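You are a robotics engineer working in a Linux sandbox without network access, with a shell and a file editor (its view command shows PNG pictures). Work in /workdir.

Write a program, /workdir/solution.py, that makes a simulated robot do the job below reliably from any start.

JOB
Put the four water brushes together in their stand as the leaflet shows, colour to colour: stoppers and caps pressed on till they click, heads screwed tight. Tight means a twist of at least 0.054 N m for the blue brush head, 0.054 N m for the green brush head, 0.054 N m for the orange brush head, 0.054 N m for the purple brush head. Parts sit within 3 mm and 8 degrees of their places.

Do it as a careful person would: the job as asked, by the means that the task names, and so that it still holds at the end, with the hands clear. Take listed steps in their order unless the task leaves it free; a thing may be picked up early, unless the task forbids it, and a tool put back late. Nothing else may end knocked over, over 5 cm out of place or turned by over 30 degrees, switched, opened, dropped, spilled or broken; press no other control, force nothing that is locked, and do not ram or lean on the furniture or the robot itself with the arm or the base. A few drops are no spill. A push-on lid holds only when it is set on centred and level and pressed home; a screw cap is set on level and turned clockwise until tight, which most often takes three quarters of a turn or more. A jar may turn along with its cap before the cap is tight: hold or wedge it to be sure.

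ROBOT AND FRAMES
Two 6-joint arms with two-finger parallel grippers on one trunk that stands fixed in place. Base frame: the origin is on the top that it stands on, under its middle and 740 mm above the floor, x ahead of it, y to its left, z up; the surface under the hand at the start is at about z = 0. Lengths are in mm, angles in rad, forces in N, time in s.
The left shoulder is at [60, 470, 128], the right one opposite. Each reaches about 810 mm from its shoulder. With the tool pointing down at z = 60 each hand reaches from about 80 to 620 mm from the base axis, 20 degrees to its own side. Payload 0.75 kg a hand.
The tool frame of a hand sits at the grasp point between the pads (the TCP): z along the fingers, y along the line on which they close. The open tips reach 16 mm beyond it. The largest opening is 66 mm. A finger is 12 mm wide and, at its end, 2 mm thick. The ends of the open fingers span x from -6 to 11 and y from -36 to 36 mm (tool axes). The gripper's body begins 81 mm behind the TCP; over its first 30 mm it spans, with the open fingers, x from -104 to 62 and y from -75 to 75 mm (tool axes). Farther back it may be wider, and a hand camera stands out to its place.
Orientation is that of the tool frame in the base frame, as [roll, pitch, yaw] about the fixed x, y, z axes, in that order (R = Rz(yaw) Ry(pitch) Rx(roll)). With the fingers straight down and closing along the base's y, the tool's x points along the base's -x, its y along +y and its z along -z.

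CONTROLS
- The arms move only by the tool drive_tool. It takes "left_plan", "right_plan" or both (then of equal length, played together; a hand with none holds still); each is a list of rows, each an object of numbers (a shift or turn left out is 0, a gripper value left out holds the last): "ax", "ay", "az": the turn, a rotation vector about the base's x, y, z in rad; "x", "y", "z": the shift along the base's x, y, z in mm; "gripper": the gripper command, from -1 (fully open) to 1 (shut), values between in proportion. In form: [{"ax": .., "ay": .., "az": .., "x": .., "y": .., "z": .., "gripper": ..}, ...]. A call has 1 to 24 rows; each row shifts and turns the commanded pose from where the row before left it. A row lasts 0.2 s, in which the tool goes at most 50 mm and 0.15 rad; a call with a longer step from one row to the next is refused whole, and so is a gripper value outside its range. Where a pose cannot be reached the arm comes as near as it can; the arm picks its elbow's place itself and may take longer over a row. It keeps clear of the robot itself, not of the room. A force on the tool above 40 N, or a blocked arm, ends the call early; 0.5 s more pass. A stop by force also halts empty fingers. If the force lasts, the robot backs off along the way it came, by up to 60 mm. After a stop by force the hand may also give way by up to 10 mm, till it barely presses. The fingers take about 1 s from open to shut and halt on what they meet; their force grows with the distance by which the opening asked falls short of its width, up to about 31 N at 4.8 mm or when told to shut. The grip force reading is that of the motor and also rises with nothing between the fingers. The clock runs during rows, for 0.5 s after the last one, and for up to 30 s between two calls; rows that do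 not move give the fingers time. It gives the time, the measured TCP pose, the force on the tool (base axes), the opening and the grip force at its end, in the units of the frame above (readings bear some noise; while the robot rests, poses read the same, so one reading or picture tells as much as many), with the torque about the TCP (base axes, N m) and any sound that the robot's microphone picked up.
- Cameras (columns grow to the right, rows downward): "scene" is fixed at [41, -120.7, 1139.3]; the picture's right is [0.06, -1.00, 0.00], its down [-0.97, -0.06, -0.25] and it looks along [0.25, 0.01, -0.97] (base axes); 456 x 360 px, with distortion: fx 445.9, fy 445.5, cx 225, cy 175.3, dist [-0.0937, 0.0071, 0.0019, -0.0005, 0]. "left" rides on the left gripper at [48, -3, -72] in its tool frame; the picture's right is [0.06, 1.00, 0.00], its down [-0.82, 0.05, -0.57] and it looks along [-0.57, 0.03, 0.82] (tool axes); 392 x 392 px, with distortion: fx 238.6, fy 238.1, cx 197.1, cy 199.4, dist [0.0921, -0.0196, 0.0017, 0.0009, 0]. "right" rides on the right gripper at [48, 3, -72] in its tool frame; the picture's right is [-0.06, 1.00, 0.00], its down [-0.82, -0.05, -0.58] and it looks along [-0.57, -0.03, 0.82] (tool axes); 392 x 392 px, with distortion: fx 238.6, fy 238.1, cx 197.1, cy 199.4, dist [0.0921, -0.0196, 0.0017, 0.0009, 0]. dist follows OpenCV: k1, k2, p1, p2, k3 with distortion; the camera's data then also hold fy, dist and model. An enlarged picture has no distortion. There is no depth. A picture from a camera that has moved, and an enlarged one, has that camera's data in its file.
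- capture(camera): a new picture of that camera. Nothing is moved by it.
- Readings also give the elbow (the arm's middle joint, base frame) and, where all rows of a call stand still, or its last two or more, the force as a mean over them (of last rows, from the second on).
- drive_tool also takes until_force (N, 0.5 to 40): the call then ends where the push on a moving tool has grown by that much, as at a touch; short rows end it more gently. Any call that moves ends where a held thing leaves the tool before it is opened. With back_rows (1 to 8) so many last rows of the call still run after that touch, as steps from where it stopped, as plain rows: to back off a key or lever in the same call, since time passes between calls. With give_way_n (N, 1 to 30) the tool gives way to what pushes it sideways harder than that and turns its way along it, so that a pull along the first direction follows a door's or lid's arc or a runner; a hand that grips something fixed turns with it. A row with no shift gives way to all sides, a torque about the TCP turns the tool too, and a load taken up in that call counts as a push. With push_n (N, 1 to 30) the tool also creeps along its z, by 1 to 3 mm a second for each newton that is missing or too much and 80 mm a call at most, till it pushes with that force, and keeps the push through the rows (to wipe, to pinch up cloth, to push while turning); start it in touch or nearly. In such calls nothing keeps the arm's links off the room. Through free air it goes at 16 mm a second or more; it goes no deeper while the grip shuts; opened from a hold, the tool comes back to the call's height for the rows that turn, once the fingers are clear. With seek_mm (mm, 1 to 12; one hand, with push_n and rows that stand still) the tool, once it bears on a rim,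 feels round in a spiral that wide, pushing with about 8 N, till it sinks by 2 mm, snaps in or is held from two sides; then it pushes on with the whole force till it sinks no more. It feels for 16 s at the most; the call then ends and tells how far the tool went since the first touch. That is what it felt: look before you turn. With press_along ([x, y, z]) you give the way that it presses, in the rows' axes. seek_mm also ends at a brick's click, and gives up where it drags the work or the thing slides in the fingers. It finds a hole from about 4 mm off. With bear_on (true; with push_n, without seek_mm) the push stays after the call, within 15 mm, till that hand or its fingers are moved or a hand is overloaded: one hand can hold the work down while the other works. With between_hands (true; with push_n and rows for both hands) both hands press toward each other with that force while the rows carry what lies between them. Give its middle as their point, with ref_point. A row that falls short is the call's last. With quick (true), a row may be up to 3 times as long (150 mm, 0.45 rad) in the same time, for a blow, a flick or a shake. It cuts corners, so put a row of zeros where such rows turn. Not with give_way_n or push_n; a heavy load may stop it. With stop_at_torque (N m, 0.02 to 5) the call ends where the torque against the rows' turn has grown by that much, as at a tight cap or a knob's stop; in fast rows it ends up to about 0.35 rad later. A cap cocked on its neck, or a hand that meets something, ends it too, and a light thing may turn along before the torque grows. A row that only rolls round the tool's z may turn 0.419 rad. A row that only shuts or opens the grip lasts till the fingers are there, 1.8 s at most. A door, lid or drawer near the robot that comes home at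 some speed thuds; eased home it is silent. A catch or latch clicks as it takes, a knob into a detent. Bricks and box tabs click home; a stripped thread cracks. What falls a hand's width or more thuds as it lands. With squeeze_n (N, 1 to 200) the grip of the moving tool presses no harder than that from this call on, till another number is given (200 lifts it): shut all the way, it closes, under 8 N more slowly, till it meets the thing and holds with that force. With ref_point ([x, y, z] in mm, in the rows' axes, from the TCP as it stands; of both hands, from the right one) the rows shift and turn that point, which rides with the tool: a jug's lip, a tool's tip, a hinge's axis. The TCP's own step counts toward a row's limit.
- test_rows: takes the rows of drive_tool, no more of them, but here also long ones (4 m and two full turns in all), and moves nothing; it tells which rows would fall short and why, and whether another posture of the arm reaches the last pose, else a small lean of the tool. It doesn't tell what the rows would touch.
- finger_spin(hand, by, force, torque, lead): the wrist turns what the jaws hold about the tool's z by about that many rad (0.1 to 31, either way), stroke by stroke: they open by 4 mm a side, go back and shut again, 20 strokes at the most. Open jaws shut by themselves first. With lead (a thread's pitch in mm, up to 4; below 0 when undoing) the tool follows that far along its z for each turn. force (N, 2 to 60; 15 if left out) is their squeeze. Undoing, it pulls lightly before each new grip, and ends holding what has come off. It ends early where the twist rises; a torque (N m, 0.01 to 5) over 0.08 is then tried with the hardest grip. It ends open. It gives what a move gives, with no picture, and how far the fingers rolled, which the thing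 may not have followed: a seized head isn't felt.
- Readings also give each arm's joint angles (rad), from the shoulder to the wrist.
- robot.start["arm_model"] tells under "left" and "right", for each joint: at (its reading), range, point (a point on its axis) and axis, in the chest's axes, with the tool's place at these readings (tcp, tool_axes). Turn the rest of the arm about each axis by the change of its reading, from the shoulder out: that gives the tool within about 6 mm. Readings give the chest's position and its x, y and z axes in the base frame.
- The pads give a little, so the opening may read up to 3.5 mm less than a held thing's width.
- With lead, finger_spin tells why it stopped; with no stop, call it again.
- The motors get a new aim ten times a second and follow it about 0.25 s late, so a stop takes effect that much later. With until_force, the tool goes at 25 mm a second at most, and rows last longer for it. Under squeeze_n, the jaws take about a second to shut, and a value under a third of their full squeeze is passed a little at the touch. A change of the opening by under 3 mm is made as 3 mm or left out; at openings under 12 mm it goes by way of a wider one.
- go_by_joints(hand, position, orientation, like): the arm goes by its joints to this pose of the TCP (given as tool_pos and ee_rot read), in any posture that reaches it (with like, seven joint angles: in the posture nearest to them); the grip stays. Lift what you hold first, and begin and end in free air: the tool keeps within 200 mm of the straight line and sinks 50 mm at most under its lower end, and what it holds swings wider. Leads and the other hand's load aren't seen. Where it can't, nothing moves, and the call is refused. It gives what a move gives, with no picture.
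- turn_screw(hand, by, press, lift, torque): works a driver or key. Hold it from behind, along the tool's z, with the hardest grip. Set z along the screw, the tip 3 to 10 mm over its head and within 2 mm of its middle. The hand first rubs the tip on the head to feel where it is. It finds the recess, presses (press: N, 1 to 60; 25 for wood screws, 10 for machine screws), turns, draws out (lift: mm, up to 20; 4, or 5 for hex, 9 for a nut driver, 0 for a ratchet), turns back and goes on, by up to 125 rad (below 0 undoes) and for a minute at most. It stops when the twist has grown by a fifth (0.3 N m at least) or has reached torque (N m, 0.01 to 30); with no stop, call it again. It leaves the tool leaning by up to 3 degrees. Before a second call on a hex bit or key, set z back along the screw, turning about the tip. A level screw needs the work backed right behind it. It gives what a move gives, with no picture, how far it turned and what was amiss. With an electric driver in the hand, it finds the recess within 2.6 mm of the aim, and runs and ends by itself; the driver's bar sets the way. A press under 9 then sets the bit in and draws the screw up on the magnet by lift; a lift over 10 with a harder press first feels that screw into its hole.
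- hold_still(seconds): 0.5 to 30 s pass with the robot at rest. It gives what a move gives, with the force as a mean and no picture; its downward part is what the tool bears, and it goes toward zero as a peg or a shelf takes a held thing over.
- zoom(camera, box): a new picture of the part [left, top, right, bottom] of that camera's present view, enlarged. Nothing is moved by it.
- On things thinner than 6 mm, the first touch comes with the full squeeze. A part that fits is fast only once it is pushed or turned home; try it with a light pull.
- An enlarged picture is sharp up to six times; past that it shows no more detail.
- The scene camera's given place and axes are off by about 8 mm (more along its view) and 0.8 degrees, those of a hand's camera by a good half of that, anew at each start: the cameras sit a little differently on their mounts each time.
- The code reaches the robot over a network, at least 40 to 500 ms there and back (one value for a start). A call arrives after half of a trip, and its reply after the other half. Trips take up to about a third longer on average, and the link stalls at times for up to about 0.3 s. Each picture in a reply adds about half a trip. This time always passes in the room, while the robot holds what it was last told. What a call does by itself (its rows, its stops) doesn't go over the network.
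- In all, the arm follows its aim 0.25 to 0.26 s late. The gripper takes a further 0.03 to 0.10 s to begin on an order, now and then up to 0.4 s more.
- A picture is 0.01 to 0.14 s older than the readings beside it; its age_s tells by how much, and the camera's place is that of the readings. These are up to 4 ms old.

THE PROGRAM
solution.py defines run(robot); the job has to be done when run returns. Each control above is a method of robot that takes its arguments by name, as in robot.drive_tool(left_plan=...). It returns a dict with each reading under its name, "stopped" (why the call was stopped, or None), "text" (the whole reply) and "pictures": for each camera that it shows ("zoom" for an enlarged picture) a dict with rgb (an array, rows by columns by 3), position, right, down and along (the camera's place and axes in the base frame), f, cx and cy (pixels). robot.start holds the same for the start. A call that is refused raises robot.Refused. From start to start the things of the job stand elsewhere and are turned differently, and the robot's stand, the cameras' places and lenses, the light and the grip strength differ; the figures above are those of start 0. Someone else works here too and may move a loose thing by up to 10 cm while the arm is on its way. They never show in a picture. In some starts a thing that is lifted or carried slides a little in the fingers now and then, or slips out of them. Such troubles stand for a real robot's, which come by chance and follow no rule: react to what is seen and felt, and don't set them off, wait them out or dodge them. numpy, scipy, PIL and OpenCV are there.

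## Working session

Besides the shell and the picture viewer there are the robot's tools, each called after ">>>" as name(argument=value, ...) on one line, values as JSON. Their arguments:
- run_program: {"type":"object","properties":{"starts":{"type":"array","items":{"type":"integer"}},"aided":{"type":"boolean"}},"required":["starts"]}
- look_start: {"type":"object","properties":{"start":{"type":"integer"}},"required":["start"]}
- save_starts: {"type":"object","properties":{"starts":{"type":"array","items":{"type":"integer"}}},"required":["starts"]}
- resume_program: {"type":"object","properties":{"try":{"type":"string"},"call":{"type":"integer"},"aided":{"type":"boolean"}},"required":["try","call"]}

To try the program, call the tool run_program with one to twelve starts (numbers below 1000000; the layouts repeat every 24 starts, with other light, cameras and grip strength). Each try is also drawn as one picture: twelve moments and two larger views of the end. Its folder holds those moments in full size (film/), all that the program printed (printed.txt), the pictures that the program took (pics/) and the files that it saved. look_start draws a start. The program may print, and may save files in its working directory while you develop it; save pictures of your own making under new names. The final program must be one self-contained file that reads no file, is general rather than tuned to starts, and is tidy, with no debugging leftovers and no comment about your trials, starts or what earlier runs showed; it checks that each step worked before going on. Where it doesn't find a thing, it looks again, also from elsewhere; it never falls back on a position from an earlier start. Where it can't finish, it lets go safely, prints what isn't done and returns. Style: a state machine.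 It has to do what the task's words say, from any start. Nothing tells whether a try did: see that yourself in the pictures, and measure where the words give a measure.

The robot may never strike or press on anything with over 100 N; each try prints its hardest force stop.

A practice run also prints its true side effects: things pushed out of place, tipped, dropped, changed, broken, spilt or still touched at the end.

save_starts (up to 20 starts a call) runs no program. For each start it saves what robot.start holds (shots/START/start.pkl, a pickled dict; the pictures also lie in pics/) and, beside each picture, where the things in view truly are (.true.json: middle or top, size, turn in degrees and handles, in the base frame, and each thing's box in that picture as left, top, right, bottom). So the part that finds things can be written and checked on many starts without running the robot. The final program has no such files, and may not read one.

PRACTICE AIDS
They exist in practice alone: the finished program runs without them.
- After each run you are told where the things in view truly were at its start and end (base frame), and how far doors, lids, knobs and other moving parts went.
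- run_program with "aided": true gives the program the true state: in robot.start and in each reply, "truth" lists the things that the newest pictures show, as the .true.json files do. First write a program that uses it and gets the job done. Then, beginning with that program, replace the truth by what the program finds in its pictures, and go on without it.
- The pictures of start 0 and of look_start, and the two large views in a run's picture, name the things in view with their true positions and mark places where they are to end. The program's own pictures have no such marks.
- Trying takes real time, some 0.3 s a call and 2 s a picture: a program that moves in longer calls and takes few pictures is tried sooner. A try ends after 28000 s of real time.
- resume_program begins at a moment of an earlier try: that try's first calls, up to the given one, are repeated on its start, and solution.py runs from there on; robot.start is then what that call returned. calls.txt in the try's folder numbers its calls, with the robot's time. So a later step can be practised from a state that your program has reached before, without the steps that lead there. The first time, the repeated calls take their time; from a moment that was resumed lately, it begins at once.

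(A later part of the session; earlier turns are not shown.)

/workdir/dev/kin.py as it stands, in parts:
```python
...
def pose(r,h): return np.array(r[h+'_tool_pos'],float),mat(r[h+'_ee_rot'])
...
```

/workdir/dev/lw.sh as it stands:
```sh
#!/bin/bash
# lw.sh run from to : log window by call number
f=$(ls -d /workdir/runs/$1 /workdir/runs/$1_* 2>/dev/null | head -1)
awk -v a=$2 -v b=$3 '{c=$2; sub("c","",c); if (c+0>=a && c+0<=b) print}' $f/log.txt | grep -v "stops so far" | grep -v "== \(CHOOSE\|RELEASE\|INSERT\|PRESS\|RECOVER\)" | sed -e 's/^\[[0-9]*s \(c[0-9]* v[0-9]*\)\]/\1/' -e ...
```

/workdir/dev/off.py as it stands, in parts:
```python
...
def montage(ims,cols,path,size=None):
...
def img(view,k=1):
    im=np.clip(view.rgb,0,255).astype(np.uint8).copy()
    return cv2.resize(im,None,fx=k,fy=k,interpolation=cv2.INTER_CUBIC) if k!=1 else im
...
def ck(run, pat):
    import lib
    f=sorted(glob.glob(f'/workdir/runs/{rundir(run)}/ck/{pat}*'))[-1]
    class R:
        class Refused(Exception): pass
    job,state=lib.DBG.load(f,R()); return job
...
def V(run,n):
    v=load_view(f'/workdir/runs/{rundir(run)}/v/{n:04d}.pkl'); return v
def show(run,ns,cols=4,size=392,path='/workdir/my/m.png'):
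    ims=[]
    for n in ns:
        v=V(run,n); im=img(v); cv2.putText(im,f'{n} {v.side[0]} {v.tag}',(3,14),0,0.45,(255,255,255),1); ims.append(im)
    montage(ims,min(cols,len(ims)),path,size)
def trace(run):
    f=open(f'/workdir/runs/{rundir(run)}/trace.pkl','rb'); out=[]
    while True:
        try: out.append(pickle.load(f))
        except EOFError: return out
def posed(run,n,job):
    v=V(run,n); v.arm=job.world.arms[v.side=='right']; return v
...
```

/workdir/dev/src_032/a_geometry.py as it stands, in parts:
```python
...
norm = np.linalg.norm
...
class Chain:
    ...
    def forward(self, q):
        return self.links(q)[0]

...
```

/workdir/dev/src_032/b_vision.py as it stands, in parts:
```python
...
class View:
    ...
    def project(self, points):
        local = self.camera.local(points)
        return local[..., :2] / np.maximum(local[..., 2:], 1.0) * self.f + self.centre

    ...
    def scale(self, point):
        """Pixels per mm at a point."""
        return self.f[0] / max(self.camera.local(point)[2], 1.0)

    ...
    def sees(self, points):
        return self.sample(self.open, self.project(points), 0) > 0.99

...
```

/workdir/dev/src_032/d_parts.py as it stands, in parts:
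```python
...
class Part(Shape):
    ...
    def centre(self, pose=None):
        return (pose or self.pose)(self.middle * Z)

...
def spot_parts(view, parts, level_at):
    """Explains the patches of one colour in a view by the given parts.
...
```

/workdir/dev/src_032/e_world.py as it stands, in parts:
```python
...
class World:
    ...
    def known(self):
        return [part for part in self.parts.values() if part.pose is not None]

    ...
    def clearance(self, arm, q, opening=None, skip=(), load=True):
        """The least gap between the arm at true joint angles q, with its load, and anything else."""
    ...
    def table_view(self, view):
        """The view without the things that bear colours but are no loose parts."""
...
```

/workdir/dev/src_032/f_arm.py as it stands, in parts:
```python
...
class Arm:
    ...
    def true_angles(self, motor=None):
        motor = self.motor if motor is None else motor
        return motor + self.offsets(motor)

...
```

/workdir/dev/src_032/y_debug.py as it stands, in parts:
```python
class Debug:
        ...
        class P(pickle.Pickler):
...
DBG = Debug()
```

View /workdir/runs/032_start66/film.png

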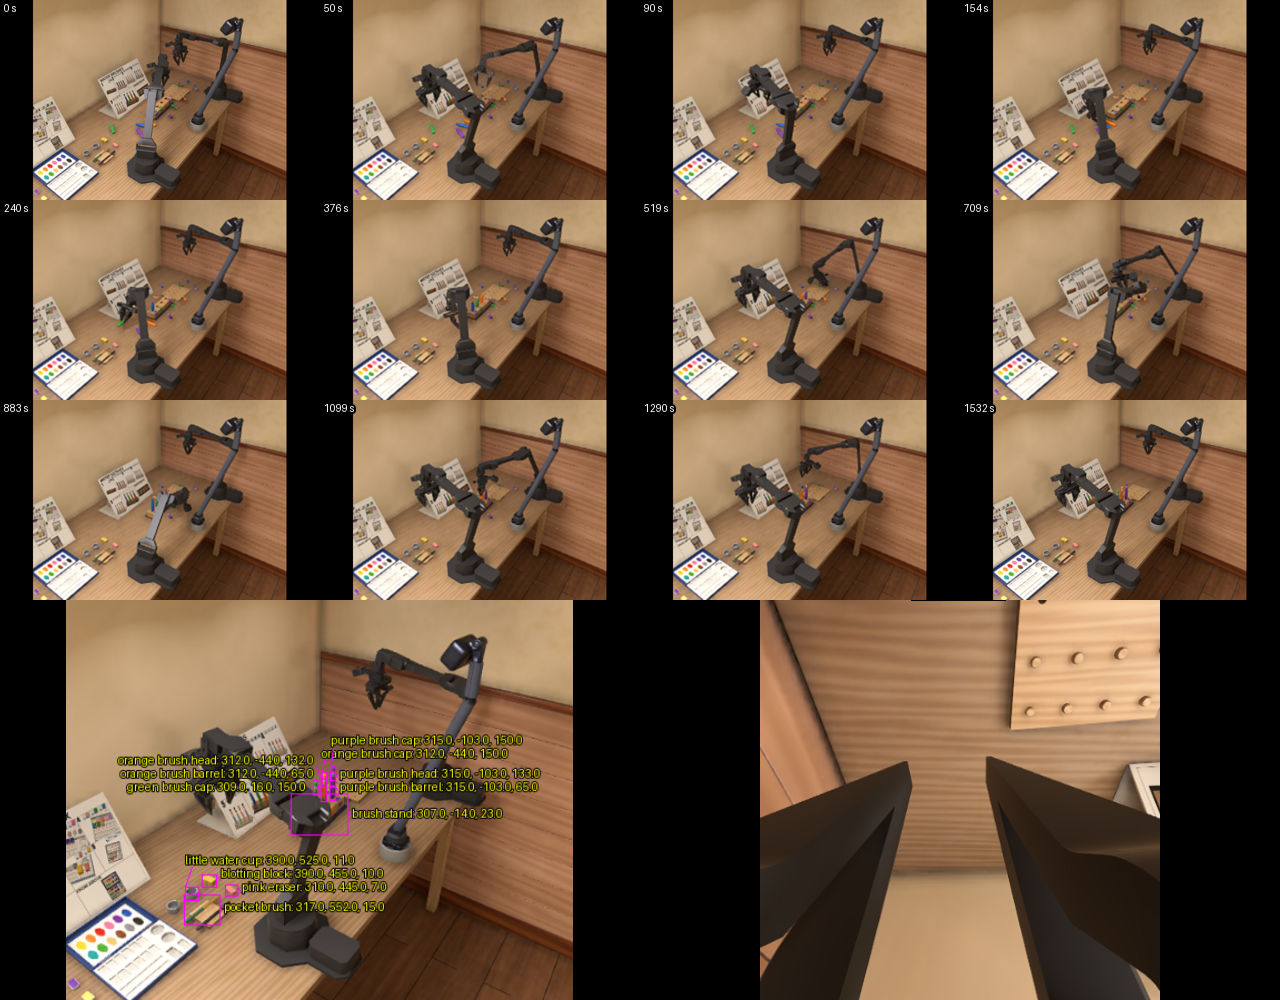

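```bash
cd /workdir/dev && grep -n "CHECK blue cap" -A3 ../runs/032_start66/log.txt | cut -c1-150; ./lw.sh 032_start26 725 800; echo; ./lw.sh 032_start45 495 515; echo; ./lw.sh 032_start37 300 560 | grep -v "stage\|miss\|settled\|truth\|aimed\|height" | head -70
```

```text
395:[1348s c902 v157] == CHECK blue cap (real 2073 cpu 76)
396-[1348s c902 v157] seating blue cap 0.94 135 place 0.75 86
397-[1348s c902 v157] sits [0.14 0.   0.17 0.26 0.03 0.8 ]
398-[1348s c902 v157] truth [302.25  80.08 149.86]
c730 v137 seating orange head 0.87 144 place 1.00 72
c730 v137 sits [ 0.01 -0.13 0.57 0.17 -0.15 1.96]
c730 v137 truth [232.15 -66.94 133.07]
c730 v137 == INSPECT purple head
c733 v138 noted ['purple head'] unknown [] leads 0
c736 v139 measured purple head 0.99 218 [ 164.55 -147.01 8.25] [ 0.66 0.73 -0.16]
c736 v139 height -0.13
c736 v139 plan right True across -1 15.00 15 28.50 4.24 [ 2.5 0. 13.45] [ 0.98 0.35 1.96 -2.65 -1.26 -0.13]
c736 v139 == TAKE purple head
c741 v140 aimed purple head 0.89 93 [ 0.81 -0.09 0.76] [-0.01 0.01 -0.09]
c744 v140 shut 17.80 33.20 [ 0.51 -0.77 -0.54] [0.76 0.23 4.53]
c746 v140 == LINE_UP purple head
c747 v140 crawl right [ 0.48 -0.36 1.54 -2.62 -1.35 -0.06] [ 1.76 0.02 2.27 -1.58 1.15 -0.89]
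c760 v143 held 0.82 123 [ 0.43 0.16 0.61 -0.52 -0.37 0.01] place 0.10 20 [-1.35 1.97 -0.03 -0.15 0.15 0.61] slack [-0.88 -0.16 -0.39 -0.56]
c760 v143 TROUBLE: the place of the purple head is not where it was
c762 v143 == LOCATE purple head
c767 v144 stand at [198.64 -37.84 0. ] -164.78
c776 v147 == LINE_UP purple head
c787 v150 held 0.92 181 [ 0.34 0.57 -0.71 -0.26 -0.49 -0.09] place 1.00 195 [-0.39 0.8 -0.63 -0.09 0.23 0.84] slack [ 0.53 0.9 -0.31 -0.08]
c787 v150 miss [ 0.75 -0.95 -9.46] 0.26
c790 v150 settled [ 0.18 -0.1 -0.26] 3
c791 v150 stage 12.00 [-0.02 0.52 11.66] [1.6 2.1 4. ] 17.80
c792 v150 stage 3.50 [-0.4 0.66 5.74] [0.7 2.8 5.9] 17.80
c799 v152 == CHECK purple head
c799 v152 seating purple head 0.89 156 place 1.00 61
c799 v152 sits [ 0.08 -0.09 6.37 0.44 -0.07 -0.83]
c799 v152 truth [112.17 -60.88 138.81]
c799 v152 == SCREW purple head
c799 v152 sweep left -2.60 1.60 [ 1.47 0.67 0.9 -0. 1.56 2.6 ]

c502 v103 press 12 [-0.73 -1.52 1.03] [ -7.4 -10.14 4.38] 0.00
c503 v103 press 20 [-0.6 -0.94 0.63] [ 3.66 4.51 14.57] 0.00
c504 v103 press 28 [-0.63 -0.62 0.44] [ 5.18 7.26 20.26] 0.00
c505 v103 press 36 [-0.48 -2.68 -0.11] [-3.54 -5.28 19.8 ] 0.00
c506 v103 press 44 [-0.28 -2.3 -0.24] [-1.75 -2.82 25.62] 0.00
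c507 v103 press 52 [-1.57 -4.75 -0.41] [ -8.74 -12.02 25.88] 0.00
c508 v103 reply drive_tool right ['heard: snap', 'stopped in row 4 (right hand): the force on the tool passed its limit at 40 N (the readings are from after the stop)']
c508 v103 press 60 [-1.59 -3.16 0.07] [-4.9 -7.2 -1. ] heard: snap 0.00
c510 v103 == CHECK purple stopper

c304 v69 noted ['purple cap'] unknown ['blue stopper'] leads 8
c351 v84 noted 11 unknown ['blue stopper'] leads 7
c354 v85 noted ['purple cap'] unknown ['blue stopper'] leads 8
c354 v85 TROUBLE: the blue stopper is not to be seen
c354 v85 == FIND blue stopper
c401 v100 noted 11 unknown ['blue stopper'] leads 11
c404 v101 noted ['purple cap'] unknown ['blue stopper'] leads 12
c404 v101 TROUBLE: the blue stopper is not to be seen
c404 v101 == INSPECT green stopper
c407 v102 noted ['green stopper'] unknown ['blue stopper'] leads 8
c410 v103 measured green stopper 0.96 150 [ 102.79 -212.12 5.65] [-1. -0.08 -0.02]
c410 v103 plan right True across 1 30.00 16 21.00 0.28 [ 2.5 0. 12.9] [ 1.87 0.05 2.43 -0.69 0.91 -0.86]
c410 v103 == TAKE green stopper
c417 v104 shut 10.40 33.30 [-0.91 1.09 -0.64] [1.22 0.23 3.12]
c419 v104 == LINE_UP green stopper
c429 v107 held 0.93 124 [ 0.21 1.35 0.24 -2. -1.21 -0.12] place 0.86 151 [ 0.44 -0.1 0.97 -0.38 -0.55 3.17] slack [-0.43 0.39 0.31 0.42]
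c433 v107 press 12 [-0.45 0.38 0.81] [0.59 2.67 7.64] 10.40
c434 v107 press 20 [0.18 0.04 0.87] [-0.91 -5.6 11.14] 10.40
c435 v107 press 28 [-0.26 -0.13 0.71] [-0.88 -3.72 16.15] 10.40
c436 v107 press 36 [-1.56 -0.35 0.79] [-2.13 -7.61 19.62] 10.40
c437 v107 press 44 [-1.54 0.12 0.62] [-1.26 -5.47 25.11] 10.40
c438 v107 press 52 [-1.46 0.39 0.54] [-2.62 -9.95 29.79] 10.40
c445 v109 == CHECK green stopper
c445 v109 seating green stopper 0.90 72 place 0.89 91
c445 v109 sits [0.02 0.39 1.4 0.26 0.21 1.66]
c445 v109 == PUSH_HOME green stopper
c453 v109 press 12 [ 0.19 -0.25 -0.93] [ 7.06 12.96 11.57] 0.00
c454 v109 reply drive_tool right ['heard: snap']
c454 v109 press 20 [ 0.23 -0.2 -1.63] [ 6.08 10.9 15.04] heard: snap 0.00
c456 v109 == CHECK green stopper
c465 v111 seating green stopper 0.99 72 place 0.88 101
c465 v111 sits [-0.04 0.07 0.05 0.76 0.02 1.23]
c465 v111 == INSPECT orange stopper
c468 v112 noted ['orange stopper'] unknown ['blue stopper'] leads 8
c471 v113 measured orange stopper 0.91 147 [ 269.21 -108.09 5.5 ] [ 0.34 0.94 -0.01]
c471 v113 plan right True across 1 2.00 16 16.50 3.00 [ 2.5 0. 13.31] [ 1.16 0.43 1.72 -0.25 1.04 0.06]
c471 v113 == TAKE orange stopper
c481 v114 shut 10.40 33.10 [ 0.46 -1.27 -0.33] [-3.25 -4.08 3.57]
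c483 v114 == LINE_UP orange stopper
c493 v117 held 0.96 132 [ 0.09 1.58 -0.32 -0.99 -0.45 -0.02] place 0.89 150 [-0.03 0.57 0.2 0.4 -0.25 1.37] slack [-0.86 -0.28 -0.05 0.51]
c498 v117 press 12 [-0.5 0.21 0.63] [-0.25 0.81 7.14] 10.40
c499 v117 reply drive_tool right ['heard: snap']
c499 v117 press 20 [-0.64 0.44 -0.37] [-1.43 -7.11 13.68] heard: snap 10.40
c506 v119 == CHECK orange stopper
c506 v119 seating orange stopper 0.89 66 place 0.91 101
c506 v119 sits [-0.01 0.01 0.34 0.3 -0.07 2.48]
c506 v119 == INSPECT purple stopper
c512 v120 noted ['purple stopper'] unknown ['blue stopper'] leads 8
c515 v121 measured purple stopper 0.95 157 [229.48 25.28 6.52] [-0.47 -0.88 -0.01]
c515 v121 plan left True across 1 30.00 16 21.00 0.31 [ 2.5 0. 12.9] [ 1.37 0.9 0.95 -0.34 1.71 -0.67]
c515 v121 == TAKE purple stopper
c522 v122 shut 10.40 32.50 [ 1.41 -0.27 -0.02] [-0.31 -3.12 4.84]
c524 v122 == LINE_UP purple stopper
c535 v125 held 0.78 101 [ 0.49 0.88 -0.09 0.79 -0.73 0.07] place 0.89 196 [-1.6 1.49 0.32 0.42 0.71 -0.67] slack [-0.17 1.37 -1.61 -0.6 ]
c538 v125 press 12 [-0.82 0.46 0.32] [ 0.2 -1.89 6.56] 10.40
c539 v125 press 20 [-0.6 -0.41 0.27] [-0.08 -0.61 11.24] 10.40
c540 v125 press 28 [-0.48 -0.71 0.29] [ 0.67 -4.13 16.55] 10.40
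c541 v125 reply drive_tool left ['heard: snap']
c541 v125 press 36 [-0.76 -0.61 -0.19] [ 0.77 -6.99 22.94] heard: snap 10.40
c548 v127 == CHECK purple stopper
c548 v127 seating purple stopper 0.74 53 place 0.87 103
c548 v127 sits [ 0.22 0.11 -1.21 0.49 -1. 2.81]
c548 v127 == FIND blue stopper
```

```bash
cd /workdir/dev && cat > /tmp/t.py <<'E'
from off import *
DBG.say=lambda *a:None
np.set_printoptions(precision=2,suppress=True,linewidth=200)
run='032_start26'
job=ck(run,'0746_LINE'); w=job.world
print('stand',w.stand.p, [ (p.name,p.pose.p.round()) for p in w.known() if p.kind=='barrel'])
prev={}
for side,cmd,name,motor,force,mom,tag,c in trace(run):
    if 720<=c<=762:
        arm=w.arms[side=='right']; q=arm.true_angles(motor)
        gaps=[w.clearance(arm,prev[side]+t*(q-prev[side]),20,['arms','table'],False) for t in np.linspace(0,1,30)] if side in prev else [0]
        print(c,side,name,motor,arm.chain.forward(q).p.round(),force,round(min(gaps)))
    prev[side]=w.arms[side=='right'].true_angles(motor)
show(run,[136,137,138,139,140,141,142,143],4,330)
E
PYTHONPATH=.:$PYTHONPATH python3 /tmp/t.py; ls ../runs/032_start26; grep -v "^$" ../runs/032_start26/printed.txt | head
```

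```text
stand [261.67 -64.67   0.  ] [('blue barrel', array([351., -59.,  16.])), ('green barrel', array([292., -63.,  17.])), ('orange barrel', array([232., -67.,  16.])), ('purple barrel', array([172., -71.,  17.]))]
720 right drive_tool [ 1.14  0.31  1.5   0.05  1.36 -2.6 ] [233. -66. 124.] [2.  3.2 1.4] 0
721 right drive_tool [ 1.15  0.28  1.35  0.05  1.55 -2.61] [232. -68. 184.] [-0.7 -0.8 -6.2] 0
722 right drive_tool [ 1.15  0.28  1.35  0.05  1.56 -2.61] [232. -69. 185.] [-1.18 -1.93 -5.65] 7
723 right go_by_joints [ 0.9   0.36  1.11  0.44  1.85 -2.59] [262. -84. 233.] [ -9.8 -10.9  -7.4] 8
724 right go_by_joints [ 0.65  0.47  1.24  0.81  1.78 -2.72] [314. -97. 192.] [1.5 1.7 3.8] 30
725 right hold_still [ 0.65  0.47  1.24  0.81  1.78 -2.72] [314. -97. 192.] [2.15 1.34 4.11] 30
727 right go_by_joints [ 0.56  0.17  1.65  1.1   1.61 -1.78] [ 278. -119.  245.] [9.8 6.1 0.2] 30
728 right go_by_joints [ 0.47  0.    2.29  1.41  1.27 -1.15] [ 246. -163.  158.] [ 7.5  5.3 -2.2] 65
729 right hold_still [ 0.46 -0.    2.3   1.42  1.27 -1.15] [ 246. -163.  157.] [ 7.47  4.5  -2.31] 76
731 right go_by_joints [ 1.44 -0.03  1.98 -0.16  1.24 -1.66] [ 135. -149.  125.] [-0.6 -4.4 -5.1] 47
732 right hold_still [ 1.44 -0.03  1.98 -0.16  1.24 -1.66] [ 136. -148.  125.] [ 0.57  1.22 -3.58] 50
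734 right go_by_joints [ 0.87 -0.04  2.03  0.49  1.22 -1.56] [ 200. -172.  124.] [5.7 8.1 0.9] 40
735 right hold_still [ 0.87 -0.04  2.03  0.49  1.22 -1.56] [ 200. -172.  124.] [5.83 7.52 0.8 ] 67
737 right drive_tool [ 0.87 -0.04  2.04  0.49  1.22 -1.56] [ 200. -172.  124.] [5.83 7.68 0.38] 67
738 right go_by_joints [ 0.93 -0.04  1.78 -2.63 -1.76  0.1 ] [ 145. -199.  214.] [-0.9  1.2 -4.8] 57
739 right go_by_joints [ 0.95  0.24  1.91 -2.62 -1.36 -0.07] [ 163. -159.   73.] [1.7 1.2 3.6] 25
740 right hold_still [ 0.95  0.25  1.91 -2.62 -1.36 -0.07] [ 163. -159.   73.] [1.01 0.39 3.85] 25
742 right drive_tool [ 0.93  0.3   1.94 -2.63 -1.3  -0.12] [ 168. -167.   46.] [0.  1.7 3.1] 22
743 right drive_tool [ 0.96  0.35  1.96 -2.61 -1.24 -0.13] [ 161. -160.   24.] [2.3 1.5 3.9] 11
744 right drive_tool [ 0.96  0.35  1.96 -2.6  -1.24 -0.13] [ 160. -160.   24.] [0.76 0.23 4.53] 10
745 right drive_tool [ 0.96  0.35  1.96 -2.6  -1.24 -0.13] [ 160. -160.   24.] [ 1.6  1.5 -0.6] 10
746 right drive_tool [ 0.96  0.25  1.92 -2.62 -1.35 -0.06] [ 159. -162.   68.] [ 0.  -1.  -6.1] 10
747 right go_by_joints [ 0.48 -0.34  1.56 -2.62 -1.35 -0.06] [ 308. -231.  383.] [-1.8 -0.5 -5.2] 27
748 right drive_tool [ 0.79 -0.26  1.72 -2.37 -0.73 -0.25] [291. -92. 379.] [1.  0.5 6.1] 54
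749 right drive_tool [ 1.11 -0.16  1.91 -2.09 -0.1  -0.48] [250.  -9. 335.] [2.9 0.7 3. ] 54
750 right drive_tool [ 1.43 -0.07  2.08 -1.83  0.52 -0.68] [205.  -3. 253.] [2.2 1.7 3.1] 65
751 right drive_tool [ 1.75  0.03  2.27 -1.58  1.15 -0.88] [163. -77. 178.] [1.5 3.3 2.9] 40
752 right drive_tool [ 1.76  0.09  2.29 -1.6   1.16 -0.8 ] [162. -78. 152.] [-0.8  2.   4.4] 23
754 left drive_tool [ 0.15 -0.29  1.66 -0.04  1.75  0.08] [326. 436. 293.] [-2.7   0.32 -2.59] 110
755 left go_by_joints [ 1.32 -0.11  2.02  0.31  0.44 -0.02] [154.  26. 199.] [ 2.7 -1.2  4.2] 76
756 left hold_still [ 1.32 -0.11  2.02  0.31  0.44 -0.02] [155.  26. 198.] [ 2.32 -0.89  3.62] 76
758 left go_by_joints [ 0.86  0.34  1.63  1.06  1.21 -2.27] [243.  13. 170.] [-8.5  7.8 -0.1] 57
759 left hold_still [ 0.86  0.34  1.63  1.06  1.21 -2.27] [243.  13. 170.] [-8.31  7.9  -0.39] 58
761 right drive_tool [ 1.76  0.09  2.29 -1.61  1.17 -0.8 ] [162. -78. 153.] [-0.3  0.5 -0.5] 23
762 right drive_tool [ 1.76  0.03  2.27 -1.57  1.16 -0.89] [162. -79. 175.] [ 0.  -1.1 -6.5] 24
calls.txt
ck
film
film.png
log.txt
pics
printed.txt
solution.py
trace.pkl
v
All four brushes are put together.
```

View /workdir/my/m.png

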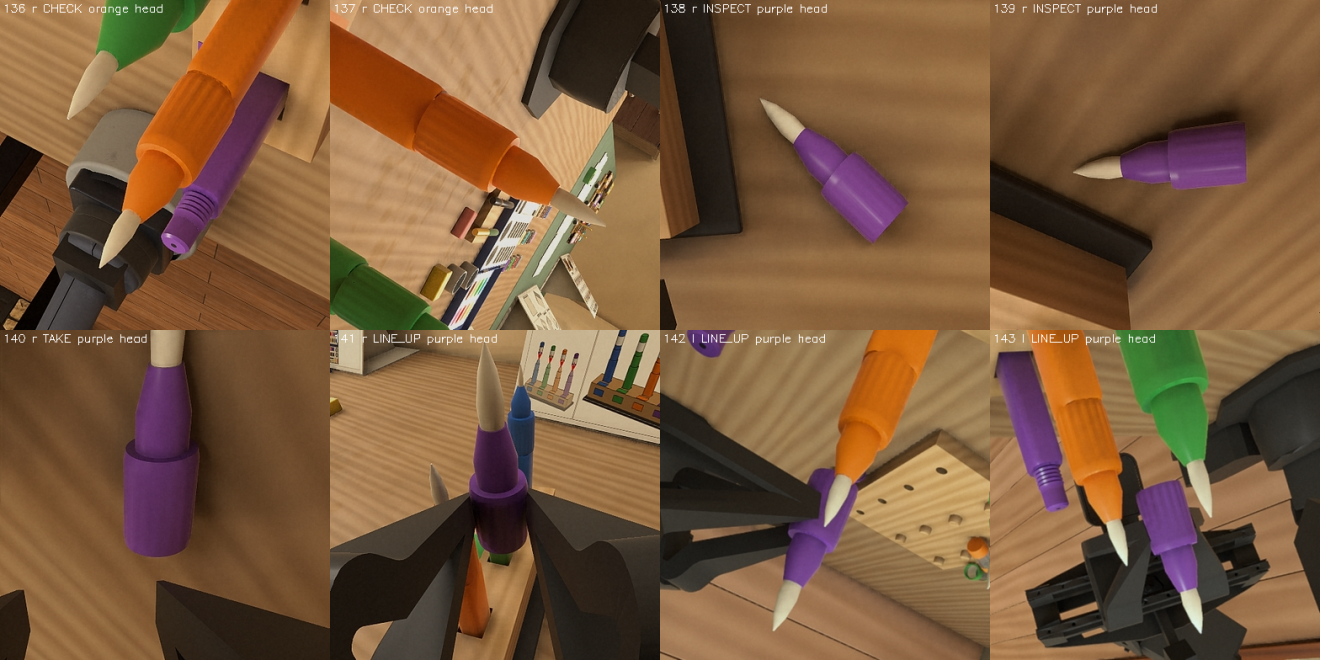

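```bash
cd /workdir/dev && ./lw.sh 032_start37 548 660 | grep -v "stage\|miss\|settled\|truth\|press" | head -30; cat > /tmp/t.py <<'E'
from off import *
DBG.say=lambda *a:None
np.set_printoptions(precision=2,suppress=True,linewidth=200)
run='032_start37'
job=ck(run,'0354_FIND'); w=job.world; P=np.array([286,-252,16.])
ims=[]
part=w.parts['stopper','blue']
for n in range(19,150):
    v=posed(run,n,job)
    if v.tag.startswith(('SURVEY','FIND','INSPECT blue stopper')) and v.sees(P[None,None]).all():
        px=v.project(P[None])[0]; s=v.scale(P)
        M=np.array([[3/s*1.0,0,0],[0,3/s,0]]); M[:,2]=110-M[:,:2]@px
        im=cv2.warpAffine(img(v),M,(220,220),flags=cv2.INTER_CUBIC); cv2.putText(im,str(n),(3,14),0,0.5,(255,255,255)); ims.append(im)
        got=spot_parts(w.table_view(v),[p for p in w.parts.values() if p.colour=='blue' and not p.placed],w.level_at)
        print(n,round(s,2),[(p.kind,round(f.share,2),round(x,2),p.centre(f.pose).round()) for p,f,x in got if norm(p.centre(f.pose)-P)<50])
ims+= [cv2.resize(img(V('032_start66',n)),(220,220)) for n in (156,157)]
montage(ims,6,'/workdir/my/m.png')
E
PYTHONPATH=.:$PYTHONPATH python3 /tmp/t.py; cat src/d_parts.py
```

```text
c548 v127 == CHECK purple stopper
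c548 v127 seating purple stopper 0.74 53 place 0.87 103
c548 v127 sits [ 0.22 0.11 -1.21 0.49 -1. 2.81]
c548 v127 == FIND blue stopper
c597 v142 noted 8 unknown ['blue stopper'] leads 9
c602 v143 noted ['blue stopper', 'purple cap'] unknown [] leads 9
c602 v143 == INSPECT blue stopper
c605 v144 noted ['blue stopper'] unknown [] leads 8
c608 v145 measured purple cap 0.84 69 [ 326.03 -232. 24.03] [-0.99 0.16 -0.01]
c608 v145 measured blue stopper 0.68 64 [ 288.09 -255. 13.44] [-0.14 0.17 0.98]
c608 v145 height -9.97
c608 v145 plan right True across 1 30.00 16 21.00 0.31 [ 2.5 0. 13.39] [ 0.27 0.27 2.21 0.88 1.16 -2.47]
c608 v145 == TAKE blue stopper
c614 v146 aimed blue stopper 0.70 26 [-4.85 2.51 -0.27] [-0.63 0.47 -0.13]
c617 v146 shut 10.40 33.30 [-0.72 -0.48 -1.09] [1.05 1.07 6.65]
c619 v146 == LINE_UP blue stopper
c630 v149 held 0.79 112 [ 0.06 -0.35 0.31 -8.9 -1.29 0.09] place 0.96 180 [ 0.33 0.53 0.68 0.48 -0.41 -2.57] slack [-0.44 1.31 0.38 0.63]
c638 v152 held 0.90 128 [-0.32 0.35 0.25 -0.22 1.53 -0.14] place 0.95 184 [ 0.07 -0.3 0.28 -0.18 0.03 2.62] slack [-0.81 1.11 0.66 0.93]
c647 v152 reply drive_tool right ['heard: snap']
c654 v154 == CHECK blue stopper
c654 v154 seating blue stopper 0.97 66 place 0.87 93
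c654 v154 sits [ 0.07 -0.03 0.16 -0.03 -0.16 -0.53]
c654 v154 == INSPECT blue head
c659 v155 noted ['blue head'] unknown [] leads 8
28 1.42 [('stopper', 0.0, 1.0, array([ 285., -252.,   22.]))]
29 1.52 [('stopper', 0.0, 1.0, array([ 285., -252.,   22.]))]
69 2.76 [('stopper', 0.0, 1.0, array([ 282., -252.,   22.]))]
80 1.54 [('stopper', 0.0, 1.0, array([ 285., -252.,   22.]))]
85 2.76 [('stopper', 0.0, 1.0, array([ 285., -252.,   22.]))]
94 1.28 [('stopper', 0.0, 1.0, array([ 285., -252.,   22.]))]
95 1.7 [('stopper', 0.0, 1.0, array([ 282., -252.,   22.]))]
96 1.67 [('stopper', 0.0, 0.74, array([ 285., -255.,   22.]))]
101 2.77 [('stopper', 0.0, 1.0, array([ 282., -253.,   22.]))]
138 1.54 [('stopper', 0.0, 1.0, array([ 285., -252.,   22.]))]
143 2.76 [('stopper', np.float64(0.94), 1.0, array([ 287., -259.,   13.]))]
144 5.31 [('stopper', np.float64(0.85), 1.0, array([ 287., -254.,   20.]))]
145 5.28 [('stopper', np.float64(0.58), 1.0, array([ 288., -255.,   16.]))]


# ---------------------------------------------------------------- the parts

KINDS = ("barrel", "stopper", "head", "cap")
SEAT = {"barrel": 0.0, "stopper": 88.0, "head": 85.0, "cap": 111.0}  # above the barrel's bottom
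ENTRY = {"barrel": 30.0, "stopper": 9.0, "head": 21.0, "cap": 37.0}  # how far a part goes in from first overlap


def ring(height, half_x, half_y=None, power=2.0):
    """Points round a circle, or round a superellipse."""
    angles = np.arange(40) * np.pi / 20
    round_ = np.column_stack([np.cos(angles), np.sin(angles)])
    flat = round_ / norm(round_, power, axis=1, keepdims=True) * [half_x, half_y or half_x]
    return np.column_stack([flat, np.full(40, float(height))])


def depth_in(polygon, pixels):
    """How far pixels lie inside a convex polygon."""
    side = np.roll(polygon, -1, 0) - polygon
    normals = unit(np.column_stack([-side[:, 1], side[:, 0]]))
    normals *= np.sign(((polygon.mean(0) - polygon) * normals).sum())
    return ((pixels[:, None] - polygon) * normals).sum(2).min(1)


class Shape:
    """Convex pieces of one colour, and the seams at which the colour ends on a surface."""

    def __init__(self, colour, pieces, seams=(), lowest=-np.inf):
        self.colour, self.pieces, self.seams, self.lowest = colour, pieces, seams, lowest

    def above(self, level):
        """The shape as it shows when it stands in a hole."""
        return Shape(self.colour, self.pieces, self.seams, level)

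    def edges(self, view, pose):
        """The outline as a camera sees it, above the lowest height."""
        scale = view.scale(pose(self.pieces[-1].mean(0)))
        pixels = [view.project(pose(piece)) for piece in self.pieces]
        orders = [cv2.convexHull(p.astype(np.float32), returnPoints=False)[:, 0] for p in pixels]
        hulls = [p[order] for p, order in zip(pixels, orders)]
        found = []
        for piece, order, hull in zip(self.pieces, orders, hulls):
            a, b = piece[order], piece[np.roll(order, -1)]
            lengths = norm(np.roll(hull, -1, 0) - hull, axis=1)
            total = np.cumsum(lengths)
            at = np.linspace(0, total[-1], int(np.clip(total[-1] / 3, 14, 40 + total[-1] / scale / 2.5)), endpoint=False)
            k = np.searchsorted(total, at, "right")
            points = b[k] + (a[k] - b[k]) * ((total[k] - at) / lengths[k])[:, None]
            keep = np.ones(len(k), bool)
            for other in hulls:
                if other is not hull:
                    keep &= depth_in(other, view.project(pose(points))) < -0.5 * scale
            for seam in self.seams:
                keep &= np.abs(points[:, 2] - seam.points[0, 2]) > 0.5
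            found.append(Edges(points, unit(b - a)[k], piece.mean(0) - points, [self.colour] * len(k)).only(keep))
        eye = pose.local(view.camera.p)
        found += [seam.only((unit(eye - seam.points) * unit(seam.points * [1, 1, 0])).sum(1) > 0.35) for seam in self.seams]
        edges = Edges.joined(found)
        return edges.only(pose(edges.points)[:, 2] > self.lowest)


class Part(Shape):
    """A part of a brush. Its z runs from the bottom up, as it stands in the finished brush."""
    TIP = {"blue": (1.9, 56), "green": (2.7, 59), "orange": (3.0, 62), "purple": (3.6, 63)}

    def __init__(self, kind, colour):
        self.kind, self.name = kind, f"{colour} {kind}"
        self.pose = self.last_seen = None
        self.holder = self.hold = self.grip = None
        self.placed = self.fastened = self.done = self.in_the_way = False
        self.failures = self.moves = self.pushes = self.doubts = 0
        self.tried, self.watched, self.mistaken = [], [], []
        tip, tuft = self.TIP[colour]
        # Convex coloured pieces, as rings.
        pieces = {
            "barrel": [[(0, 8.3, 6.3, 5), (4, 10.5, 8, 5), (82.6, 10.5, 8, 5), (85.1, 9.65, 7.35, 5)],
                       [(85.1, 6.55), (94, 6.55), (97, 5.9)]],
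            "stopper": [[(0, 2.9), (2, 4), (9, 4)], [(9, 6), (17, 6), (18, 5)]],
            "head": [[(0, 9.4), (2, 9.75), (24, 9.75), (26, 9.2)], [(26, 6.7), (34, 6.7), (44, tip)]],
            "cap": [[(0, 8.95), (10.1, 8.95)], [(31.9, 8.95), (42.9, 8.95), (45, 7.55)]]}[kind]
        seams = [Edges.circle(z * Z, 8.95, colour, 28, inward) for z, inward in ((10.1, -Z), (31.9, Z)) if kind == "cap"]
        super().__init__(colour, [np.vstack([ring(*r) for r in piece]) for piece in pieces], seams)
        # Solid drums: x of the axis, bottom, top, radius.
        self.drums = np.array({"barrel": [(2.6, 0, 85, 8.6), (-2.6, 0, 85, 8.6), (0, 85, 97, 6.6)],
                               "stopper": [(0, 0, 9, 4), (0, 9, 18, 6)],
                               "head": [(0, 0, 26, 9.75), (0, 26, 39, 6.7), (0, 39, tuft, tip + 0.5)],
                               "cap": [(0, 0, 45, 9)]}[kind], float)
        self.length = self.drums[:, 2].max()
        self.radius = {"barrel": 10.5, "stopper": 6.0, "head": 9.75, "cap": 9.0}[kind]
        self.middle = {"barrel": 44.0, "stopper": 12.0, "head": 15.0, "cap": 23.0}[kind]

    def where(self):
        """Its pose, whether it is held or not; None where that is not known."""
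        return self.holder.tool() * self.grip if self.holder else self.pose

    def width_at(self, heights):
        """Half the width of the coloured pieces; 0 where there are none."""
        found = np.zeros_like(heights)
        for piece in self.pieces:
            rings = piece.reshape(-1, 40, 3)
            found = np.maximum(found, np.interp(heights, rings[:, 0, 2], rings[:, 0, 0], 0, 0))
        return found

    def corners(self, pose=None):
        """Its convex pieces, in place."""
        return [(pose or self.pose)(piece[::2]) for piece in self.pieces]

    def ends(self, pose=None):
        return (pose or self.pose)([0 * Z, self.length * Z])

    def centre(self, pose=None):
        return (pose or self.pose)(self.middle * Z)

    def distance(self, points):
        """How far points are from it."""
        x, y, z = (column[:, None] for column in self.pose.local(points).T)
        middle, low, high, radius = self.drums.T
        return prism_distance(np.hypot(x - middle, y) - radius, np.maximum(low - z, z - high)).min(1)

    def balls(self, pose):
        """Balls (x, y, z, radius) that fill it."""
        rows = []
        for x, low, high, r in self.drums:
            end = min(r, (high - low) / 2)
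            rows += [(*pose([x, 0, z]), r) for z in np.linspace(low + end, high - end, 1 + int((high - low) / r / 1.5))]
        return np.array(rows)

    def lying(self, centre, yaw):
        """Its pose when it lies with its middle at a point, its y upward."""
        R = rot_z(yaw) @ np.column_stack([Y, Z, X])
        return Pose(R, centre - R @ Z * self.middle)

    def flipped(self, pose):
        """The pose with top and bottom of the coloured pieces exchanged."""
        return pose * Pose(rot_y(np.pi), self.pieces[1][:, 2].max() * Z)

    def match(self, view, image, centres, yaws):
        """For lying poses (centres by yaws), the area in mm2 by which the part's colour outweighs its lack."""
        step = {"barrel": 4.0, "stopper": 1.8}.get(self.kind, 2.8)
        s, w = (a.ravel() for a in np.meshgrid(np.arange(step / 2, self.length, step), step * np.arange(-3, 4)))
        cover = np.clip((self.width_at(s) - np.abs(w)) / step + 0.5, 0, 1) * (self.width_at(s) > 0)
        if self.kind == "cap":
            cover -= 0.3 * (np.abs(s - 21.3) < 5) * (np.abs(w) < 7)
        s, w, cover = s[cover != 0] - self.middle, w[cover != 0], cover[cover != 0]
        axes = np.column_stack([np.cos(yaws), np.sin(yaws), 0 * yaws])
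        sides = unit(np.cross(axes, centres.mean(0) - view.camera.p))
        offsets = s[:, None] * axes[:, None] + w[:, None] * sides[:, None]
        return view.sample(image, view.project(centres[:, None, None] + offsets), 0) @ cover * step ** 2


LYING_SPREAD = (10, 3, 10, 0.2, 0.4, 0.02)


def fit_either_way(part, views, pose, spread, reaches):
    """Fits a part as it is expected to lie and the other way round; returns the better fit."""
    best = fit_pose(part, views, pose, spread, reaches)
    for _ in range(0 if part.kind == "head" else 2):
        other = fit_pose(part, views, part.flipped(best.pose), spread, reaches)
        if other.share <= best.share:
            break
        best = other
    return best


def measure_part(part, views):
    """Fits a loose part in several views, trying each way in which it may rest."""
    pose, centre = part.pose, part.centre()
    fits = [fit_either_way(part, views, pose, (5, 5, 5, 0.3, 0.3, 0.03), (5, 4, 3, 2, 1.5, 1))]
    if fits[0].share < 0.8:
        starts = [part.lying(centre, yaw) for yaw in rad(np.arange(0, 180, 30)) if part.kind == "stopper"]
        if part.kind == "barrel":
            starts.append(Pose(pose.R @ rot_z(np.pi / 2), pose.p))
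        fits += [fit_either_way(part, views, start, (5, 5, 5, 0.3, 0.3, 0.03), (4, 3, 2, 1.5, 1)) for start in starts]
    return max(fits, key=lambda fit: fit.share)


def colour_image(view, colour):
    """How much a colour stands out in a view, with the gleams on its patches filled in."""
    value = view.map(colour)
    if colour == "orange":
        side = int(np.clip(33 * view.scale(view.on_level(view.size / 2, 9)), 10, 110)) * 2 + 1
        value = value + 0.1 - cv2.medianBlur((np.clip(value, 0, 0.55) * 200).astype(np.uint8), side) / 200
    mask = ((value > 0.5) * view.open).astype(np.uint8)
    joined = cv2.morphologyEx(mask, cv2.MORPH_CLOSE, np.ones((5, 5)))
    outlines = cv2.findContours(joined, cv2.RETR_EXTERNAL, cv2.CHAIN_APPROX_SIMPLE)[0]
    enclosed, spanned = cv2.drawContours(mask.copy(), outlines, -1, 1, -1), np.zeros_like(mask)
    for outline in outlines:
        cv2.fillConvexPoly(spanned, cv2.convexHull(outline), 1)
    return np.where((enclosed | spanned & (view.rgb[..., 0] > 238)) > mask, 0.9, value).astype(np.float32)


def explain_patch(view, image, cells, parts):
    """The part that best explains a patch of colour, which covers the given cells of the table, and its fit."""
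    guesses = []
    for part in parts:
        yaws = rad(np.arange(0, 360, {"barrel": 7.5, "stopper": 20}.get(part.kind, 12)))
        shift = 16 * np.column_stack([np.cos(yaws), np.sin(yaws), 0 * yaws]) * (part.kind == "cap")
        scores = np.hstack([part.match(view, image, cells - s, yaws[k:k + 1]) for k, s in enumerate(shift)])
        i, k = np.unravel_index(np.argmax(scores), scores.shape)
        guesses.append((scores[i, k], part, part.lying(cells[i] - shift[k], yaws[k])))
    guesses.sort(key=lambda guess: -guess[0])
    top, best_part, best = guesses[0][0], guesses[0][1], Fit(guesses[0][2])
    for score, part, pose in guesses:
        if best.share < 0.75 and score > 0.6 * top:
            fit = fit_either_way(part, [view], pose, LYING_SPREAD, (4, 3, 2, 1.5, 1))
            best_part, best = (part, fit) if fit.share > max(0.5, best.share + 0.1) else (best_part, best)
    return best_part, best


def spot_parts(view, parts, level_at):
    """Explains the patches of one colour in a view by the given parts.

    Returns (part, fit, share in sight) for each patch; level_at tells what a point lies on.
    """
    found, value = [], colour_image(view, parts[0].colour)
    for _ in range(14):
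        mask = cv2.morphologyEx(((value > 0.5) * view.open).astype(np.uint8), cv2.MORPH_OPEN, np.ones((3, 3)))
        pixels = max(blobs(mask, 12), key=lambda patch: (view.sample(value, patch[None]) - 0.5).sum(), default=None)
        if pixels is None:
            break
        columns, rows = pixels.astype(int).T
        height = level_at(view.on_level(pixels.mean(0), 16)) + 8
        points = view.on_level(pixels, height)
        if view.rays(pixels.mean(0))[2] > -0.35 or len(pixels) < 20 * view.scale(points.mean(0)) ** 2:
            value[rows, columns] = 0
            continue
        image = (np.clip(value / min(np.percentile(value[rows, columns], 60), 1.0), 0, 1) - 0.42) * view.open
        cells = np.unique(np.round(points / [2.5, 2.5, height]), axis=0) * [2.5, 2.5, height]
        part, fit = explain_patch(view, image, cells[::1 + len(cells) // 250], parts)
        found.append((part, fit, float(view.sees(np.vstack(part.corners(fit.pose))[None]).mean())))
        rest = view.without(part.corners(fit.pose), 2.5).open > 0.5
        if rest[rows, columns].mean() > 0.8 or fit.share == 0:
            rest[rows, columns] = False
        value = value * rest
    return found
```

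View /workdir/my/m.png

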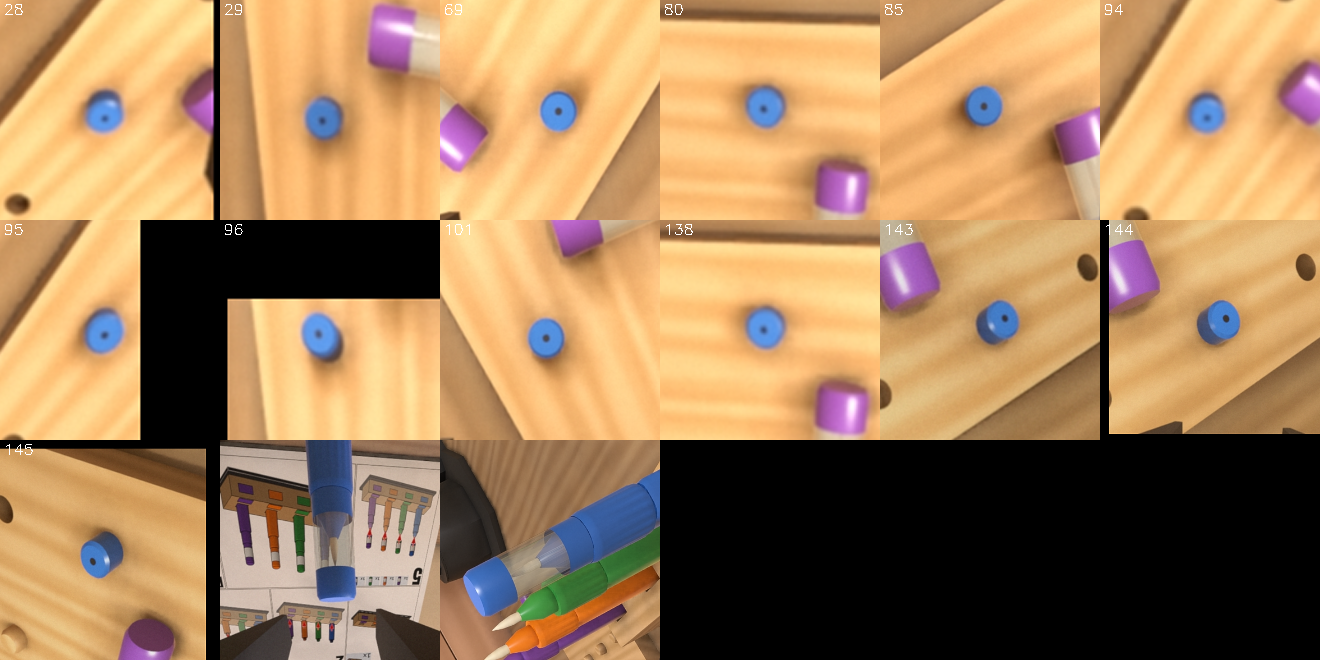

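```bash
cd /workdir/dev && sed -n '/^class Fit/,$p' src/b_vision.py; ./lw.sh 029_start13 0 2000 | grep -A12 "INSPECT blue stopper" | head -30
```

```text
class Fit:
    """A fitted pose, the share of the edge points in view that agree with it, and their number."""

    def __init__(self, pose, share=0.0, count=0, information=None):
        self.pose, self.share, self.count, self.information = pose, share, count, information


class Body:
    """A shape to be fitted: the views of it, the pose to start from, and how far it may be from a prior
    pose (a 6 x 6 covariance or six deviations, in its own axes)."""

    def __init__(self, shape, views, start, spread, prior=None):
        spread = np.asarray(spread, float)
        self.shape, self.views, self.start, self.prior = shape, views, start, prior or start
        self.stiffness = np.linalg.inv(spread) if spread.ndim == 2 else np.diag(spread ** -2.0)

    def shifted(self, shift):
        body = copy.copy(self)
        body.start, body.prior = self.start.shifted(shift), self.prior.shifted(shift)
        return body


def edge_equations(shape, view, pose, reach):
    """How many edge points are in view, and for those that are found: their slopes against the pose, a
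    sideways shift of the camera and a swelling of the outline, their misses, and the width allowed."""
    edges = shape.edges(view, pose)
    if len(edges.points):
        edges = edges.only(view.sees(pose(edges.points)[None])[0])
    if len(edges.points) == 0:
        return 0, np.zeros((0, 11))
    scale = view.scale(pose(edges.points.mean(0)))
    pixels, normals = edges.in_view(view, pose)
    found, good = find_edges(view, pixels, normals, edges.colours, max(2.0, reach * scale))
    steps = np.diag([0.01] * 3 + [1e-4] * 3)
    slopes = [((view.project(pose.nudged(s)(edges.points)) - pixels) * normals).sum(1) / s.sum() for s in steps]
    swell, width = (np.full(len(found), v) for v in (0.25 + 0.05 * scale, max(0.45, 0.22 * reach * scale)))
    return len(found), np.column_stack([*slopes, -scale * normals, swell, found, width])[good] / (0.8 + 0.08 * scale)


def fit_together(bodies, reaches, slacks):
    """Moves shapes till their edges lie on those in the same views; returns a fit for each.

    reaches: how far from a shape an edge is sought, in mm, round by round.
    slacks: for each view, how far its camera may be off sideways; that is fitted along.
    """
    n, poses, fits = 6 * len(bodies), [body.start for body in bodies], []
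    stiffness, errors = np.eye(n + 3 * len(slacks)), np.zeros((len(slacks), 3))
    for i, body in enumerate(bodies):
        stiffness[6 * i:6 * i + 6, 6 * i:6 * i + 6] = body.stiffness
    for reach in reaches:
        blocks, totals = [], np.zeros(len(bodies))
        for (i, body), (k, slack) in itertools.product(enumerate(bodies), enumerate(slacks)):
            view = copy.copy(body.views[k])
            view.camera = view.camera.shifted(view.camera.R[:, :2] @ errors[k, :2] * slack)
            count, rows = edge_equations(body.shape, view, poses[i], reach)
            block = np.zeros((len(rows), len(stiffness) + 3))
            block[:, 6 * i:6 * i + 6], block[:, n + 3 * k:n + 3 * k + 3] = rows[:, :6], rows[:, 6:9] * [slack, slack, 1]
            block[:, -3:-1], block[:, -1] = rows[:, 9:], i
            blocks.append(block)
            totals[i] += count
        table = np.vstack(blocks)
        if len(table) < 8:
            return [Fit(pose) for pose in poses]
        J, (miss, width, owner) = table[:, :-3], table[:, -3:].T
        pull = np.concatenate([pose.step_to(body.prior) for pose, body in zip(poses, bodies)] + [-errors.ravel()])
        step = np.zeros(len(pull))
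        for widen in (3, 2, 1.4, 1, 1, 1):
            weight = 1 / (1 + ((miss - J @ step) / (widen * width)) ** 2) ** 1.5
            information = J.T @ (J * weight[:, None])
            step = np.linalg.solve(information + stiffness, J.T @ (weight * miss) + stiffness @ pull)
        errors += step[n:].reshape(-1, 3) * [1, 1, 0]
        poses = [pose.nudged(step[6 * i:6 * i + 6]) for i, pose in enumerate(poses)]
        counts = np.bincount(owner[np.abs(miss - J @ step) < 1.0].astype(int), minlength=len(bodies))
        fits = [Fit(pose, count / max(total, 1), count, information[:6, :6]) for pose, count, total in zip(poses, counts, totals)]
        DBG.slack = errors[:, :2] * np.array(slacks)[:, None]  #DBG
    return fits


def fit_pose(shape, views, start, spread, reaches):
    """Fits one shape; the last view counts as exact."""
    return fit_together([Body(shape, views, start, spread)], reaches, [1.0] * (len(views) - 1) + [0.0])[0]


def blobs(mask, least):
    """Pixel lists of the patches in a mask."""
    count, labels, stats, _ = cv2.connectedComponentsWithStats(mask.astype(np.uint8))
    return [np.argwhere(labels == i)[:, ::-1].astype(float) for i in range(1, count) if stats[i, 4] >= least]
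c304 v68 == INSPECT blue stopper
c309 v69 noted [] unknown [] leads 4
c312 v70 measured purple cap 0.86 48 [ 1.62 -2.95 3.31] [-0.97 0.16 -0.16]
c312 v70 measured blue stopper 0.96 100 [-1.03 -2.95 -0.48] [-0.01 0.09 1. ]
c312 v70 height -9.72
c312 v70 plan right True across 1 60.00 16 21.00 1.08 [ 2.5 0. 12.19] [ 0.53 -0.03 2.41 0.64 0.64 -1.55]
c312 v70 == TAKE blue stopper
c316 v71 aimed blue stopper 0.48 32 [0.06 1.5 0.08] [-0.01 -0.65 -0.32]
c316 v71 TROUBLE: the blue stopper has moved
c316 v71 == INSPECT blue stopper
c319 v72 noted [] unknown [] leads 4
c322 v73 measured purple cap 0.91 62 [-0.41 -3. 0.99] [-0.99 0.16 -0.01]
c322 v73 measured blue stopper 0.81 92 [ 0.28 -1.37 -0.69] [-0.05 -0.06 1. ]
c322 v73 height -9.89
c322 v73 plan right True across 1 60.00 16 21.00 1.11 [ 2.5 0. 13.39] [ 0.44 -0.04 2.49 0.98 0.62 -1.95]
c322 v73 == TAKE blue stopper
c325 v74 aimed blue stopper 0.45 29 [-1.12 -0.38 0.2 ] [-0.11 -0.04 -0.02]
c325 v74 TROUBLE: the blue stopper has moved
c325 v74 == INSPECT green stopper
c328 v75 noted ['green stopper'] unknown [] leads 4
c331 v76 measured green stopper 0.94 150 [ 1.16 1.26 -1.13] [-0.99 -0.07 -0.09]
c331 v76 height -1.79
--
c482 v103 == INSPECT blue stopper
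c486 v104 noted [] unknown [] leads 4
c490 v105 measured purple cap 0.93 69 [-0.09 -2.61 0.37] [-0.99 0.16 -0.01]
c490 v105 measured blue stopper 0.82 84 [ 0.28 -3.84 -1.34] [-0.08 0.19 0.98]
c490 v105 height -10.74
c490 v105 plan right True across 1 60.00 16 21.00 1.05 [ 2.5 0. 13.2] [ 0.56 0.08 2.22 0.41 0.9 -1.79]
c490 v105 == TAKE blue stopper
```

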